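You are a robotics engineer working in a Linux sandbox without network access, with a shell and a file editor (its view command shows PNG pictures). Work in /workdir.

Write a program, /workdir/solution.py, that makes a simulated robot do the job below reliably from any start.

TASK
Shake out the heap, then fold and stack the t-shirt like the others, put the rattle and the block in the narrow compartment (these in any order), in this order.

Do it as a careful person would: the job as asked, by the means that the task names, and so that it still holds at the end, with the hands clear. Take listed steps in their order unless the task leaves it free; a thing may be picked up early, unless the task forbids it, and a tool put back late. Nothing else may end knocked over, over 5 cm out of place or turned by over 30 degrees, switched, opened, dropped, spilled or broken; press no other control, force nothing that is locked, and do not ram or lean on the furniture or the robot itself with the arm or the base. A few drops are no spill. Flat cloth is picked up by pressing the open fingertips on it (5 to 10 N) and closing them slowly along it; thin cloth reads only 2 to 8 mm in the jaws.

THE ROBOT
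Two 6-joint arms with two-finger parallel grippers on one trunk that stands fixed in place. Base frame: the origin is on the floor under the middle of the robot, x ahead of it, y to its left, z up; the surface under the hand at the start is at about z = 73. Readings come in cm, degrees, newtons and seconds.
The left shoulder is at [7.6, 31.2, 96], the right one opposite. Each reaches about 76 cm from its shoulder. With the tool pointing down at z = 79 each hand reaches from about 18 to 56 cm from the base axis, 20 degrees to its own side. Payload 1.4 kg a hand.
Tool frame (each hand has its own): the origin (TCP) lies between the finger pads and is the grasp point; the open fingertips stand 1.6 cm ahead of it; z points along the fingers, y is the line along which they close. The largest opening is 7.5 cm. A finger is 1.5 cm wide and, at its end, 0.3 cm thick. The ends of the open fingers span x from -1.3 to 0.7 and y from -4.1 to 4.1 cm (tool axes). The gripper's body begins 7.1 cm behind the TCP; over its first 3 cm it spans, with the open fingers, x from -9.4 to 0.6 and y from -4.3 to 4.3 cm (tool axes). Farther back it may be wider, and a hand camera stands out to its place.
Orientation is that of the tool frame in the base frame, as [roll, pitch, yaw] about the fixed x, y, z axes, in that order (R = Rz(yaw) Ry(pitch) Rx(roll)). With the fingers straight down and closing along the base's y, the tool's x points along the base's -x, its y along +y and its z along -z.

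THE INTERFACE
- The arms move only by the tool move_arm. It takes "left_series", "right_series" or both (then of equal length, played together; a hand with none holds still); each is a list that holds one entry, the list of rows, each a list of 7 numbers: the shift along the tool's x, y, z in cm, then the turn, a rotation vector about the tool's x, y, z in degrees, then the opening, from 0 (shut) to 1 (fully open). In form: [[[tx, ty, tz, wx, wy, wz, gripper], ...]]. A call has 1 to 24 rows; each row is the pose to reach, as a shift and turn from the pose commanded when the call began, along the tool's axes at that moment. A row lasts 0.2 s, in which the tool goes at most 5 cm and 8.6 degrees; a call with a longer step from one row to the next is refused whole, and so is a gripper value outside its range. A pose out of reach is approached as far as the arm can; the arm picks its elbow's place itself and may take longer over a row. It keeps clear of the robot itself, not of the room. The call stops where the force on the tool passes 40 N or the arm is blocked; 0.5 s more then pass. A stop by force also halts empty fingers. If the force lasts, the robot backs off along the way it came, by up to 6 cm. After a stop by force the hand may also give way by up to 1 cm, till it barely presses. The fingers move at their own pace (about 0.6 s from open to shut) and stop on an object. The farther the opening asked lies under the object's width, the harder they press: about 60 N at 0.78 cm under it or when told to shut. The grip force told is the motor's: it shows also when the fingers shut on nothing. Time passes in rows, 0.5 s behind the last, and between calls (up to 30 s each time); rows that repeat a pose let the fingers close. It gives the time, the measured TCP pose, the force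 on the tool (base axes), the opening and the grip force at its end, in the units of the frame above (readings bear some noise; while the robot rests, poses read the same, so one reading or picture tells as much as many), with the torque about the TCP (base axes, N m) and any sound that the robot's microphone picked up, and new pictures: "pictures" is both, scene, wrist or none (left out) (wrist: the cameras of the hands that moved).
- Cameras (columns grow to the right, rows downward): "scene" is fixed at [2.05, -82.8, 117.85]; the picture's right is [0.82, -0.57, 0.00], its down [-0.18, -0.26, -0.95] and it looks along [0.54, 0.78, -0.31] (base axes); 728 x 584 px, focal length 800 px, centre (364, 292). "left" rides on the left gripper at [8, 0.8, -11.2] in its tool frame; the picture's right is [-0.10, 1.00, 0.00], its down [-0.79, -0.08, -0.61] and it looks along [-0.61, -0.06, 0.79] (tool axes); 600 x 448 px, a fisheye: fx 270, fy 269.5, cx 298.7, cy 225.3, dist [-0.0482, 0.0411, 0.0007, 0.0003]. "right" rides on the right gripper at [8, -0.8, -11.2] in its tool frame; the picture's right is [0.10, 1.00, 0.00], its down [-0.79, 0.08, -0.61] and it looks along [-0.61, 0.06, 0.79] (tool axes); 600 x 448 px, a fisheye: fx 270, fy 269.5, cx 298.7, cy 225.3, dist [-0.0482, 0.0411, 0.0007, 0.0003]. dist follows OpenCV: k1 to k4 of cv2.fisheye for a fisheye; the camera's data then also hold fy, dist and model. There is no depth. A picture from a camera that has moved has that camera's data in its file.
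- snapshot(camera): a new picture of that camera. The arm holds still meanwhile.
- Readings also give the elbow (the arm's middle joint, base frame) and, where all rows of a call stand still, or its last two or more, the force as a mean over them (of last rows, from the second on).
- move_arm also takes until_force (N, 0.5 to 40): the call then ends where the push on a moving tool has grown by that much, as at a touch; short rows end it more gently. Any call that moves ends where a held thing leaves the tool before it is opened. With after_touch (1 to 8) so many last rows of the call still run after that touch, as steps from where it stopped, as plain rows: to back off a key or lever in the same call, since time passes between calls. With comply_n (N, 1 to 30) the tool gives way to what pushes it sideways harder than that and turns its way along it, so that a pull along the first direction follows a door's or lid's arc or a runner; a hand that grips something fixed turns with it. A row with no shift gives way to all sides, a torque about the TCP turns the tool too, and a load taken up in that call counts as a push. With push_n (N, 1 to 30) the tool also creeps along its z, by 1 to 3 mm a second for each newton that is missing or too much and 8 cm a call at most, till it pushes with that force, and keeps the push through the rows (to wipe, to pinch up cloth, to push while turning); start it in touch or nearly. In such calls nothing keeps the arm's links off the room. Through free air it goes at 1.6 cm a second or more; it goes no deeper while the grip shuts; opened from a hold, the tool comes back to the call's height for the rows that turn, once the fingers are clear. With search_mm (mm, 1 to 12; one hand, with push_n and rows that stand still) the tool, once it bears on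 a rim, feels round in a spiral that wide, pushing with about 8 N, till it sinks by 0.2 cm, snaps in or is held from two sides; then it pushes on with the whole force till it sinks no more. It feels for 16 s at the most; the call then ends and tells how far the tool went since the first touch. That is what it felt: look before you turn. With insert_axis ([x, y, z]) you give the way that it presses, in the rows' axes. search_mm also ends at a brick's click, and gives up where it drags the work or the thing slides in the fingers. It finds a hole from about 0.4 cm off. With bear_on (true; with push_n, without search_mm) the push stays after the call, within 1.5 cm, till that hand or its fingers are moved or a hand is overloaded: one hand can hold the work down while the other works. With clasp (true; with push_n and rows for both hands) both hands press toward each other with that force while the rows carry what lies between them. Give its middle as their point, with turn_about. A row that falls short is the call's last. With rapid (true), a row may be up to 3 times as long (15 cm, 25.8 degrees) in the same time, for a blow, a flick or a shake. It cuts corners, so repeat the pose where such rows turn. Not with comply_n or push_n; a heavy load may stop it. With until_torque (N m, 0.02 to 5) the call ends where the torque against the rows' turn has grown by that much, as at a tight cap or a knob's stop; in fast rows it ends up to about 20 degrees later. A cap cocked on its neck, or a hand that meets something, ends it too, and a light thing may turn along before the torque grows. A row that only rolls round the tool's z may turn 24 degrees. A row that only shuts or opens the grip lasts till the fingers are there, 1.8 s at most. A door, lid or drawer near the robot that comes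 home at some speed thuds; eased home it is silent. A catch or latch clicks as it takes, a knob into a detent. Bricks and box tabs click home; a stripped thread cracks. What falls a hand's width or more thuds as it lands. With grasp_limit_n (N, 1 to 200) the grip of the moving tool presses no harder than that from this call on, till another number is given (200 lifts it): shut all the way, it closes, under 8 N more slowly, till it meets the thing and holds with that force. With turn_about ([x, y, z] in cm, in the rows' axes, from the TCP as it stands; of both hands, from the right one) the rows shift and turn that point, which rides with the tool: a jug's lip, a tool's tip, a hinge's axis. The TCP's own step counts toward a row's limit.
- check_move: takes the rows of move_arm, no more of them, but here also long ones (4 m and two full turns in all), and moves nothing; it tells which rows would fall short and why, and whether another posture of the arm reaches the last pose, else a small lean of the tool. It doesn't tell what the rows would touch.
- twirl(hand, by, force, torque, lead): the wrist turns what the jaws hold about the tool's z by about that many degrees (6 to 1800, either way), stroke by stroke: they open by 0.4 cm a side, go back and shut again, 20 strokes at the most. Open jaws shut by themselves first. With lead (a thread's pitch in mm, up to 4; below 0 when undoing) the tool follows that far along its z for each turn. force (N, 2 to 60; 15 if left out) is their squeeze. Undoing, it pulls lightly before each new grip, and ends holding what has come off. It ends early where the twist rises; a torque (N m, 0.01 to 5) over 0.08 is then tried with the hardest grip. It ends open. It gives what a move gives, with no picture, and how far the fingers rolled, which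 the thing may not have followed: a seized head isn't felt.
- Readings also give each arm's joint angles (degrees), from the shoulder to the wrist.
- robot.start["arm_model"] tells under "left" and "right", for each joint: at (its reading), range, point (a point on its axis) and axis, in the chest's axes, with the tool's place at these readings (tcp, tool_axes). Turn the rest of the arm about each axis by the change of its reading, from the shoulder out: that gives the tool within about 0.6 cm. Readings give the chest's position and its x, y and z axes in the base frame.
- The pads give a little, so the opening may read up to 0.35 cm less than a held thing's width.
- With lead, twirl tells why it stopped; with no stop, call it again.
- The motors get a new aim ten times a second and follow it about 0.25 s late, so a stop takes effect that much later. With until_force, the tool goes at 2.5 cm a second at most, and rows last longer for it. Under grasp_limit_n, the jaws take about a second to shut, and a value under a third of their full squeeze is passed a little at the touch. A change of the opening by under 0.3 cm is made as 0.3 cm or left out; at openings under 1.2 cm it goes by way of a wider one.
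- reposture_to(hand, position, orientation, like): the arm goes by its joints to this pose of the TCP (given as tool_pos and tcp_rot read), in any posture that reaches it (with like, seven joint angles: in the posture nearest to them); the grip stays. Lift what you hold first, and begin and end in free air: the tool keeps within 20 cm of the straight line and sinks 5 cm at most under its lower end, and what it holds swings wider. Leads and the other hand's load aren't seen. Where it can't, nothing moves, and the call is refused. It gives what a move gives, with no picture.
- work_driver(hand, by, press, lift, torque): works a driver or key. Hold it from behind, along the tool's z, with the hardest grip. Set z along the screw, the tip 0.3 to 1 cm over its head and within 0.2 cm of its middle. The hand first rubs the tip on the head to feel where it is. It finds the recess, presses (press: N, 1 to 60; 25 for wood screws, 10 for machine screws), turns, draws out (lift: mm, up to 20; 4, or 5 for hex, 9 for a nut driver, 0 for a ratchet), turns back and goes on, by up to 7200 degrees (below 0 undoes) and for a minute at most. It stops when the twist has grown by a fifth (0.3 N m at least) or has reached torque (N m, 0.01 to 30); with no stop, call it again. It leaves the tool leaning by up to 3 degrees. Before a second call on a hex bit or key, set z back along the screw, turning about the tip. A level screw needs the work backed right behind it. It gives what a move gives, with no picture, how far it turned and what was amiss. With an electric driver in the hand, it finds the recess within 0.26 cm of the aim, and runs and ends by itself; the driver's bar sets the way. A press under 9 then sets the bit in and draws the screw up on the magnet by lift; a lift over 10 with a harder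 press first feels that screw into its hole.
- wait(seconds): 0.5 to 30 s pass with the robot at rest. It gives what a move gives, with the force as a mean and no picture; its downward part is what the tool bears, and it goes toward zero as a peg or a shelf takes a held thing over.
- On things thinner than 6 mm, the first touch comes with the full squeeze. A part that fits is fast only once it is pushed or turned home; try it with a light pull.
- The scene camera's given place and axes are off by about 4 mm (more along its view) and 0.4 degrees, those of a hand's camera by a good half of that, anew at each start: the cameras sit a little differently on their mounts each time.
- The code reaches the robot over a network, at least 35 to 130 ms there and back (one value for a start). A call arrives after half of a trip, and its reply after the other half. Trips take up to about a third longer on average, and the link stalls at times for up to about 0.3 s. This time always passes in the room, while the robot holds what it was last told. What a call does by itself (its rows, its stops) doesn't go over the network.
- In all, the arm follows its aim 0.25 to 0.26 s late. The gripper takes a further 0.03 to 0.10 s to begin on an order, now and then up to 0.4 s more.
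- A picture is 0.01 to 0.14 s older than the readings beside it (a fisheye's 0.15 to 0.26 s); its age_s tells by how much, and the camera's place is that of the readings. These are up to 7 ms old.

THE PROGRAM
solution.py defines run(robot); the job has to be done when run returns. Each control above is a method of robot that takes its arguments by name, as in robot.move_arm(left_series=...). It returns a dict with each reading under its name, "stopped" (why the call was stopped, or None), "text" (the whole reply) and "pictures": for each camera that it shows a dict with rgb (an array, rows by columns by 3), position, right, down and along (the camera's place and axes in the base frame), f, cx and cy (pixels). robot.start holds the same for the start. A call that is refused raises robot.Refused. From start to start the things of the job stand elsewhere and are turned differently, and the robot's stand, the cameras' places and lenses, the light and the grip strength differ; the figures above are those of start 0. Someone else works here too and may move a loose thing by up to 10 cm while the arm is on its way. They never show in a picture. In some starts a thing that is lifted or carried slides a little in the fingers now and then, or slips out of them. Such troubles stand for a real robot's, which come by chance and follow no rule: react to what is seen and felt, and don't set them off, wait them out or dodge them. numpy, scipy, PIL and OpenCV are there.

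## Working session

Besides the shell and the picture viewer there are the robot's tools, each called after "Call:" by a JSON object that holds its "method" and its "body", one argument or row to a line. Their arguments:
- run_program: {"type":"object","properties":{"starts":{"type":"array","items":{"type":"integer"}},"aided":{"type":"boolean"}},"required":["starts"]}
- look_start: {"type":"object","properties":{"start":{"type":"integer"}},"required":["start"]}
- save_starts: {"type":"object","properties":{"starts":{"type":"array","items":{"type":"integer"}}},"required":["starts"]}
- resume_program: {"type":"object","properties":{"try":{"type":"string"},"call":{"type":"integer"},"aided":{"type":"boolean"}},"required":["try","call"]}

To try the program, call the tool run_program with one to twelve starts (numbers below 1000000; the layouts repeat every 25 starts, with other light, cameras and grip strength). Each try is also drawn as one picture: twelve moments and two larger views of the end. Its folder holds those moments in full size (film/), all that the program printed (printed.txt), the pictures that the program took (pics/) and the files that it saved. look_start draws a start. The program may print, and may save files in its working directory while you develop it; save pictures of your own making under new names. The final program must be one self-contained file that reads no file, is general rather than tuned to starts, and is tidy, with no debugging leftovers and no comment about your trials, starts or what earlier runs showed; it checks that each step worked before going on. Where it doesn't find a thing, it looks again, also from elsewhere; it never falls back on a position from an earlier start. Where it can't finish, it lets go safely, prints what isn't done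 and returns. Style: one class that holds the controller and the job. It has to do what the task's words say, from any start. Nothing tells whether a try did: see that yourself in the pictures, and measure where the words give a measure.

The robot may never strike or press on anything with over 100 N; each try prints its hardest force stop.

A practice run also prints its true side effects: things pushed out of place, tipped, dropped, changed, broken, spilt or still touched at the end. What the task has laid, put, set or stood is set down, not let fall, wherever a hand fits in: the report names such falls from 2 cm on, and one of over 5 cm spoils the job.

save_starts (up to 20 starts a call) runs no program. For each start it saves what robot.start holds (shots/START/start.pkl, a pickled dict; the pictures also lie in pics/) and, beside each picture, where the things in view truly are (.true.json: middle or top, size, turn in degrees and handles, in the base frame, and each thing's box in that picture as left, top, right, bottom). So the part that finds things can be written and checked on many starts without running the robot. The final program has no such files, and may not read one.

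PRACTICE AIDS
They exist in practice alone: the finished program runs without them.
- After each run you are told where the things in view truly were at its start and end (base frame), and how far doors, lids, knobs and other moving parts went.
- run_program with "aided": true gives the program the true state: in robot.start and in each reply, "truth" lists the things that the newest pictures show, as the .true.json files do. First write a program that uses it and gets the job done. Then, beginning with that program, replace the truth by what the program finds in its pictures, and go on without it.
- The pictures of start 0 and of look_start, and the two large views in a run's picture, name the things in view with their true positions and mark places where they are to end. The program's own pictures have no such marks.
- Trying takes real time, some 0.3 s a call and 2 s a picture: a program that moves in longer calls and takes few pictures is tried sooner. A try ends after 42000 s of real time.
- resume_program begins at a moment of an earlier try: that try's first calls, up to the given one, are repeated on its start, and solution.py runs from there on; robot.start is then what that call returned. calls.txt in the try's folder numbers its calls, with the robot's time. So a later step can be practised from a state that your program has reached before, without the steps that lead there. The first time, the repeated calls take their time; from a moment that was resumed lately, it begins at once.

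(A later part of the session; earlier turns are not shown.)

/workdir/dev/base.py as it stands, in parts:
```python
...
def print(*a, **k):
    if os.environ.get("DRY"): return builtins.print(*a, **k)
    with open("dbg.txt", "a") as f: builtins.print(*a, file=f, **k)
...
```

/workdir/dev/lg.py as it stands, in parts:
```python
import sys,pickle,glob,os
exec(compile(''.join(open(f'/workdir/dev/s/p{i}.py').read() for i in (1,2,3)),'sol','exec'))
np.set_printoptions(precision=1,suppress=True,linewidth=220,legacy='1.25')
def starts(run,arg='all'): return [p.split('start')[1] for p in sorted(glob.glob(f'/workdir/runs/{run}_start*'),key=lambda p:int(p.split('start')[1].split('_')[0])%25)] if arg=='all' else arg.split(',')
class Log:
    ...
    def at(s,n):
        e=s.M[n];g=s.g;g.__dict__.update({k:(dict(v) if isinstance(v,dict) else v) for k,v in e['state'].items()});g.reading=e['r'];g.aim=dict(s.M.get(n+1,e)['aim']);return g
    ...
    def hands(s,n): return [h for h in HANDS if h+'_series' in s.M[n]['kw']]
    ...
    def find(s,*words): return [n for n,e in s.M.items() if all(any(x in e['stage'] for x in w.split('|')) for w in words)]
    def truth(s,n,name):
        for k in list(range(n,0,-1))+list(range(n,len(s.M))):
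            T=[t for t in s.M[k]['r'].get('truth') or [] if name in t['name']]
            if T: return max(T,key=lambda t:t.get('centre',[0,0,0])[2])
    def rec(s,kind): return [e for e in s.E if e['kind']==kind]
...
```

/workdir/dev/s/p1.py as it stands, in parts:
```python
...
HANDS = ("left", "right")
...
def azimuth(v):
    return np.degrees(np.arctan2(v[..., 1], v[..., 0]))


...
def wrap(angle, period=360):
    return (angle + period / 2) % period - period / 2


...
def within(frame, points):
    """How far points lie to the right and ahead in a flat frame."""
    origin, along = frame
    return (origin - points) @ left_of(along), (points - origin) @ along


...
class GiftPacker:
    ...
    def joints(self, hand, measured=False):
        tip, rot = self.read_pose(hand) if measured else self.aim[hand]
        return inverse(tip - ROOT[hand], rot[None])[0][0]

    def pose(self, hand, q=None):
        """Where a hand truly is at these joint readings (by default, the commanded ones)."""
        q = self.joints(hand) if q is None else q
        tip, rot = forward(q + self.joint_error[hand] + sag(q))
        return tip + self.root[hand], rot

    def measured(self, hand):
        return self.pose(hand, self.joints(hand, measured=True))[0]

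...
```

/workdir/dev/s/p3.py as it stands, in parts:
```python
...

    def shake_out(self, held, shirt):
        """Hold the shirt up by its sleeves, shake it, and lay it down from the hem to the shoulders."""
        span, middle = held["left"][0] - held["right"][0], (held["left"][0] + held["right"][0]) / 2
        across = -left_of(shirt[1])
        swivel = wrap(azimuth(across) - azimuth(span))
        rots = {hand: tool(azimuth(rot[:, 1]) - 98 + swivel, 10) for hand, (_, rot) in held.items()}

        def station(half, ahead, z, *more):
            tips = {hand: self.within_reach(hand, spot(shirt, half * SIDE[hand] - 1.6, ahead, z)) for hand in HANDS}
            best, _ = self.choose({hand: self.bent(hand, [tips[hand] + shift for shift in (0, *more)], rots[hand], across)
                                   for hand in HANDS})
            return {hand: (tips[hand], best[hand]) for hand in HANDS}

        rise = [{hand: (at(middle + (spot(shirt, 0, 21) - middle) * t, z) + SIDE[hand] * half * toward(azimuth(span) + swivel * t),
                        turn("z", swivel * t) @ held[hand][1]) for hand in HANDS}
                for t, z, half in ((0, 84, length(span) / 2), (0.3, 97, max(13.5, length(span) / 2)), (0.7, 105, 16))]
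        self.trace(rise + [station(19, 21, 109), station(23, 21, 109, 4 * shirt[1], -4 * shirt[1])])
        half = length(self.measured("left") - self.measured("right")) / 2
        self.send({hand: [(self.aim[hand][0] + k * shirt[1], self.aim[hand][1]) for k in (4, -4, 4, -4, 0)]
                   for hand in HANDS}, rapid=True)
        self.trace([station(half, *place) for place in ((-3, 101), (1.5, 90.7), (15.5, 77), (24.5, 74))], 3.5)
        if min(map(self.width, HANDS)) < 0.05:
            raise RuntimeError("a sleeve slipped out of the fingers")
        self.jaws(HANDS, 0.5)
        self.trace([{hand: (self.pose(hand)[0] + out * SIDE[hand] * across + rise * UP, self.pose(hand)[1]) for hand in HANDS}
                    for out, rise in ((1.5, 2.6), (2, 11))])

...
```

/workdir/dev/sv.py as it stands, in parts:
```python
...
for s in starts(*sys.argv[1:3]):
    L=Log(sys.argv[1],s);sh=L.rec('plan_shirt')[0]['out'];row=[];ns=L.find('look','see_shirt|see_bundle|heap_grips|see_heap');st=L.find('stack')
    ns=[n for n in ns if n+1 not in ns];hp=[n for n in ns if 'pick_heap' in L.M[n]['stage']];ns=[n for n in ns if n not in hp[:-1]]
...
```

View /tmp/v.png

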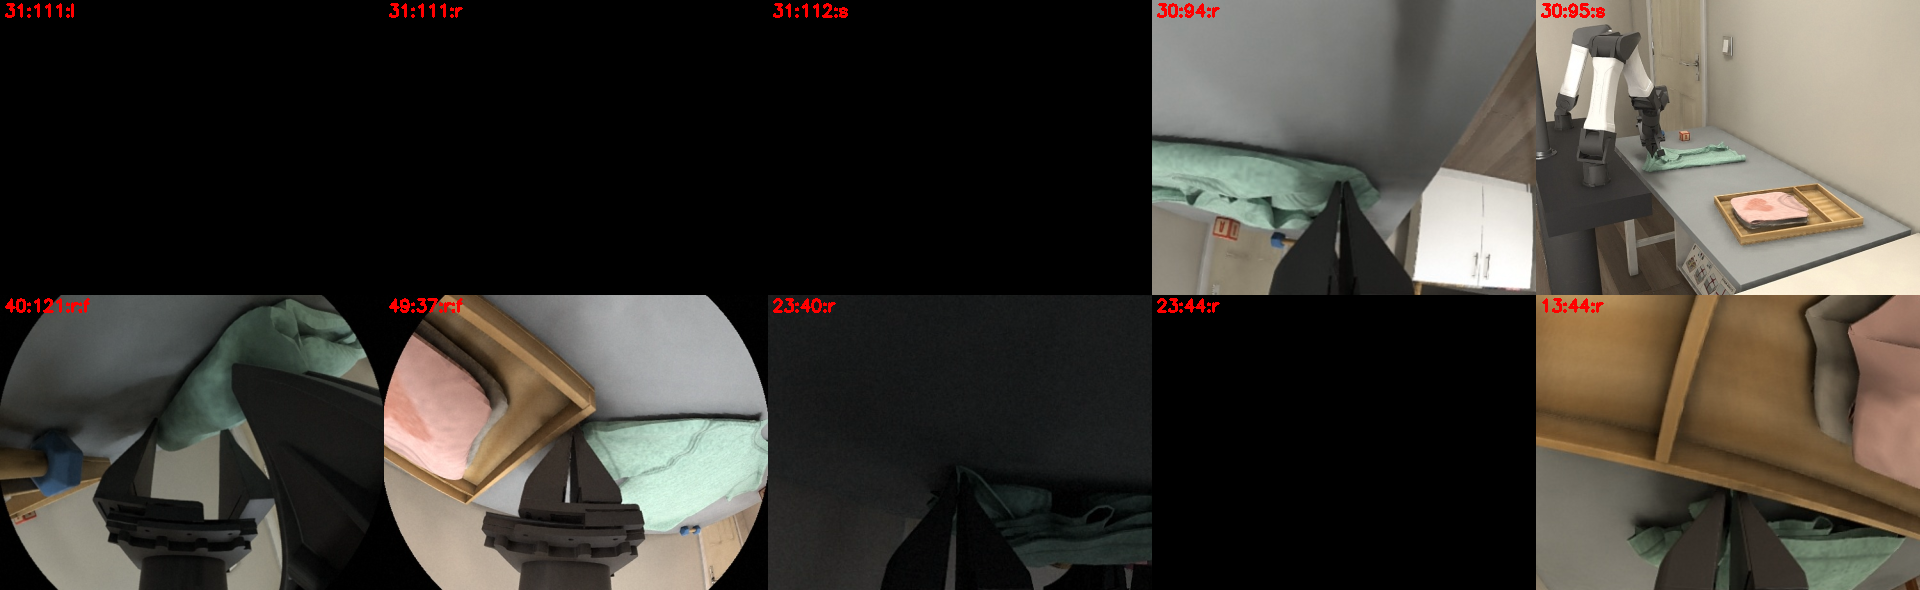

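```bash
cd /workdir/dev; python sv.py 021 2,34,39,45,21 1 7; cat > /tmp/a.py <<'E'
import sys; sys.path.insert(0,'/workdir/dev')
from lg import *
for run in ('020','021'):
  for s in starts(run):
    L=Log(run,s);sh=L.rec('plan_shirt')[0]['out']
    n=L.find('shake_out')[0];o=f"{s:>3} w {[L.M[n-1]['r'][h+'_grip_width'] for h in HANDS]} {[L.M[n+2]['r'][h+'_grip_width'] for h in HANDS]}"
    g=L.at(L.find('shake_out','jaws')[0]);o+=' '.join(f" {np.array(within(sh,g.measured(h)))}" for h in HANDS)
    for e in L.rec('align')[:1]:
        f=e['out'];o+=f" | {np.array(within(sh,f[0]))} {wrap(azimuth(f[1])-azimuth(sh[1])):.0f}"
        T=L.truth(e['n'],'green')
        if 'corners' in T: o+=f" true {np.array(within(sh,np.mean(T['corners'][:2],0)))}"
    o+=' tilt'
    for n in L.find('lower','pinch'):
        g=L.at(n-1);o+=' '+'/'.join(f"{np.degrees(np.arcsin(g.pose(h,g.joints(h,True))[1][2,1])):.0f}" for h in L.hands(n))
    print(o)
print(T)
E
python /tmp/a.py
```

```text
  0 w [0.18, 0.28] [0.17, 0.27] [21.9 25.9]  [-22.3  26.2] | [1.6 2.3] 0 true [-0.9 27.1] tilt -0/-0 -0 0 0 0 0 -0 15
  3 w [0.2, 0.28] [0.2, 0.25] [22.2 25.5]  [-22.2  25.8] | [0.3 0.4] -0 true [-1.  25.7] tilt 0/-0 -0 0 0 0 0 0/-0 1/-0
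  4 w [0.2, 0.33] [0.17, 0.3] [21.9 26.1]  [-22.   25.8] | [2.2 2.2] -2 true [18.4 15.8] tilt -0/-0 -12 -0 -0 -0 -15 -15 -15 -15
  6 w [0.19, 0.42] [0.16, 0.38] [21.3 26. ]  [-21.5  26.1] | [4.8 3.1] 23 true [19.3 16.7] tilt -0 -0/0 0 0 -0 0
  8 w [0.23, 0.4] [0.23, 0.38] [21.4 26. ]  [-21.4  25.8] | [4.9 1.2] 21 true [-0.9 26.7] tilt -0 0/-1 -10 -1 0 -0 0
  9 w [0.16, 0.41] [0.16, 0.41] [21.4 26. ]  [-21.7  25.9] | [2.2 2.1] 3 true [-1.2 27. ] tilt 0/-0 0 0 0 0 0 0 0
 10 w [0.2, 0.42] [0.18, 0.37] [21.1 25.9]  [-21.3  26.2] | [3.4 2.6] 2 true [19.4 16.3] tilt -0 -0/-0 -7 -0 -15 -15 -1/-0 -0/-0
 15 w [0.2, 0.48] [0.17, 0.27] [22.2 25.9]  [-22.   25.5] | [-3.7 -0.8] -23 true [19.  14.7] tilt -0/0 -1 -0 -1 -0 -0/0 -0/27
 16 w [0.17, 0.4] [0.17, 0.36] [21.6 25.8]  [-21.7  26.3] | [0.2 1.5] -3 true [ 0.6 25.8] tilt 0/0 0 0 -0 -0 -0 0/-1 0/-0
 18 w [0.18, 0.35] [0.18, 0.32] [21.5 25.9]  [-21.9  26.3] | [1.5 2.4] -1 true [-17.3  14.3] tilt -0/-0
 20 w [0.23, 0.4] [0.23, 0.38] [21.  25.8]  [-21.2  25.7] | [-2.5  1.7] -20 true [-1.  26.7] tilt -0 -0/-0 -0 -0 1 1 -0 -3 -0/-0 0/0
 22 w [0.21, 0.37] [0.18, 0.35] [21.8 25.6]  [-21.6  25.7] | [1.6 2.2] -1 true [-1.4 27.1] tilt -0/-0 0 0 0 0 0/-0 0/-0
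 26 w [0.15, 0.25] [0.15, 0.23] [20.2 24.5]  [-23.4  24.4] | [0.4 1.2] 2 true [-19.3  11.8] tilt -0/-0
  2 w [0.19, 0.34] [0.19, 0.34] [20.5 24.4]  [-23.6  24.6] | [-0.2  0.8] 3 true [-2.4 25.3] tilt -1/0 0 -0 0 -0 0/-0 0/0
 30 w [0.2, 0.33] [0.16, 0.32] [20.3 24.3]  [-23.7  24.5] | [-1.1  0.9] -0 true [-1.8 24.8] tilt 0/0 0 0 0 1/-0
 31 w [0.21, 0.33] [0.21, 0.31] [19.  24.4]  [-22.5  24. ] | [1.2 2. ] 8 true [16.4 15.8] tilt 0 0/-0 0 -0 0 -0 -13/13
 34 w [0.19, 0.3] [0.19, 0.19] [20.6 24.1]  [-24.   24.8] | [0.3 1.7] 2 true [-1.5 25.5] tilt -0/0 0 0 -0 0/0 0/0
 13 w [0.16, 0.43] [0.08, 0.27] [19.6 24.2]  [-23.1  24.1] | [-4.3 13.4] -11 true [18.9 24.6] tilt 0/-0
 39 w [0.21, 0.23] [0.19, 0.21] [20.1 23.4]  [-23.7  24.5] | [-1.1  0. ] -6 true [-18.7  12.7] tilt 0/-0 -0 -0 -0 -0/0 0/0
 40 w [0.25, 0.35] [0.23, 0.32] [19.2 24.6]  [-23.3  23.9] | [-1.  -0.9] -1 true [16.6 12.7] tilt 1/0 -11 -1 -0 -0 -16/-0 -0 0/24
 45 w [0.19, 0.42] [0.19, 0.37] [18.4 24.4]  [-21.9  24.3] | [0.3 1.9] 3 true [15.8 14.8] tilt 1 -0/0 -0 -0 -2 -0/-0 -0/1
 21 w [0.18, 0.5] [0.16, 0.48] [20.  24.7]  [-23.   24.3] | [0.  0.9] -1 true [-1.6 25.5] tilt -1/-0 0 0 0 -0/-0 0/0
 23 w [0.2, 0.2] [0.2, 0.2] [20.5 24.2]  [-23.6  24.4] | [-50.8  -4. ] -11 true [-51.9  18.7] tilt -1/1
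 49 w [0.2, 0.35] [0.2, 0.31] [20.4 24.4]  [-23.5  24.2] | [-0.6  1.9] 1 true [-2.6 25.4] tilt -1/-0 0
{'name': 'green baby t-shirt', 'centre': [42.9, 20.5, 73.7], 'corners': [[32.3, 40.0, 73.7], [38.5, -3.5, 74.1], [61.0, 9.5, 74.6], [54.7, 36.0, 73.2]], 'top_z': 75.7, 'own_corners': [[53.6, 35.8, 73.2], [60.7, 9.6, 73.6], [39.6, -2.7, 73.1], [36.0, 41.3, 73.1]], 'lies_open': 0.67, 'neck': [45.6, 19.8, 73.6]}
```

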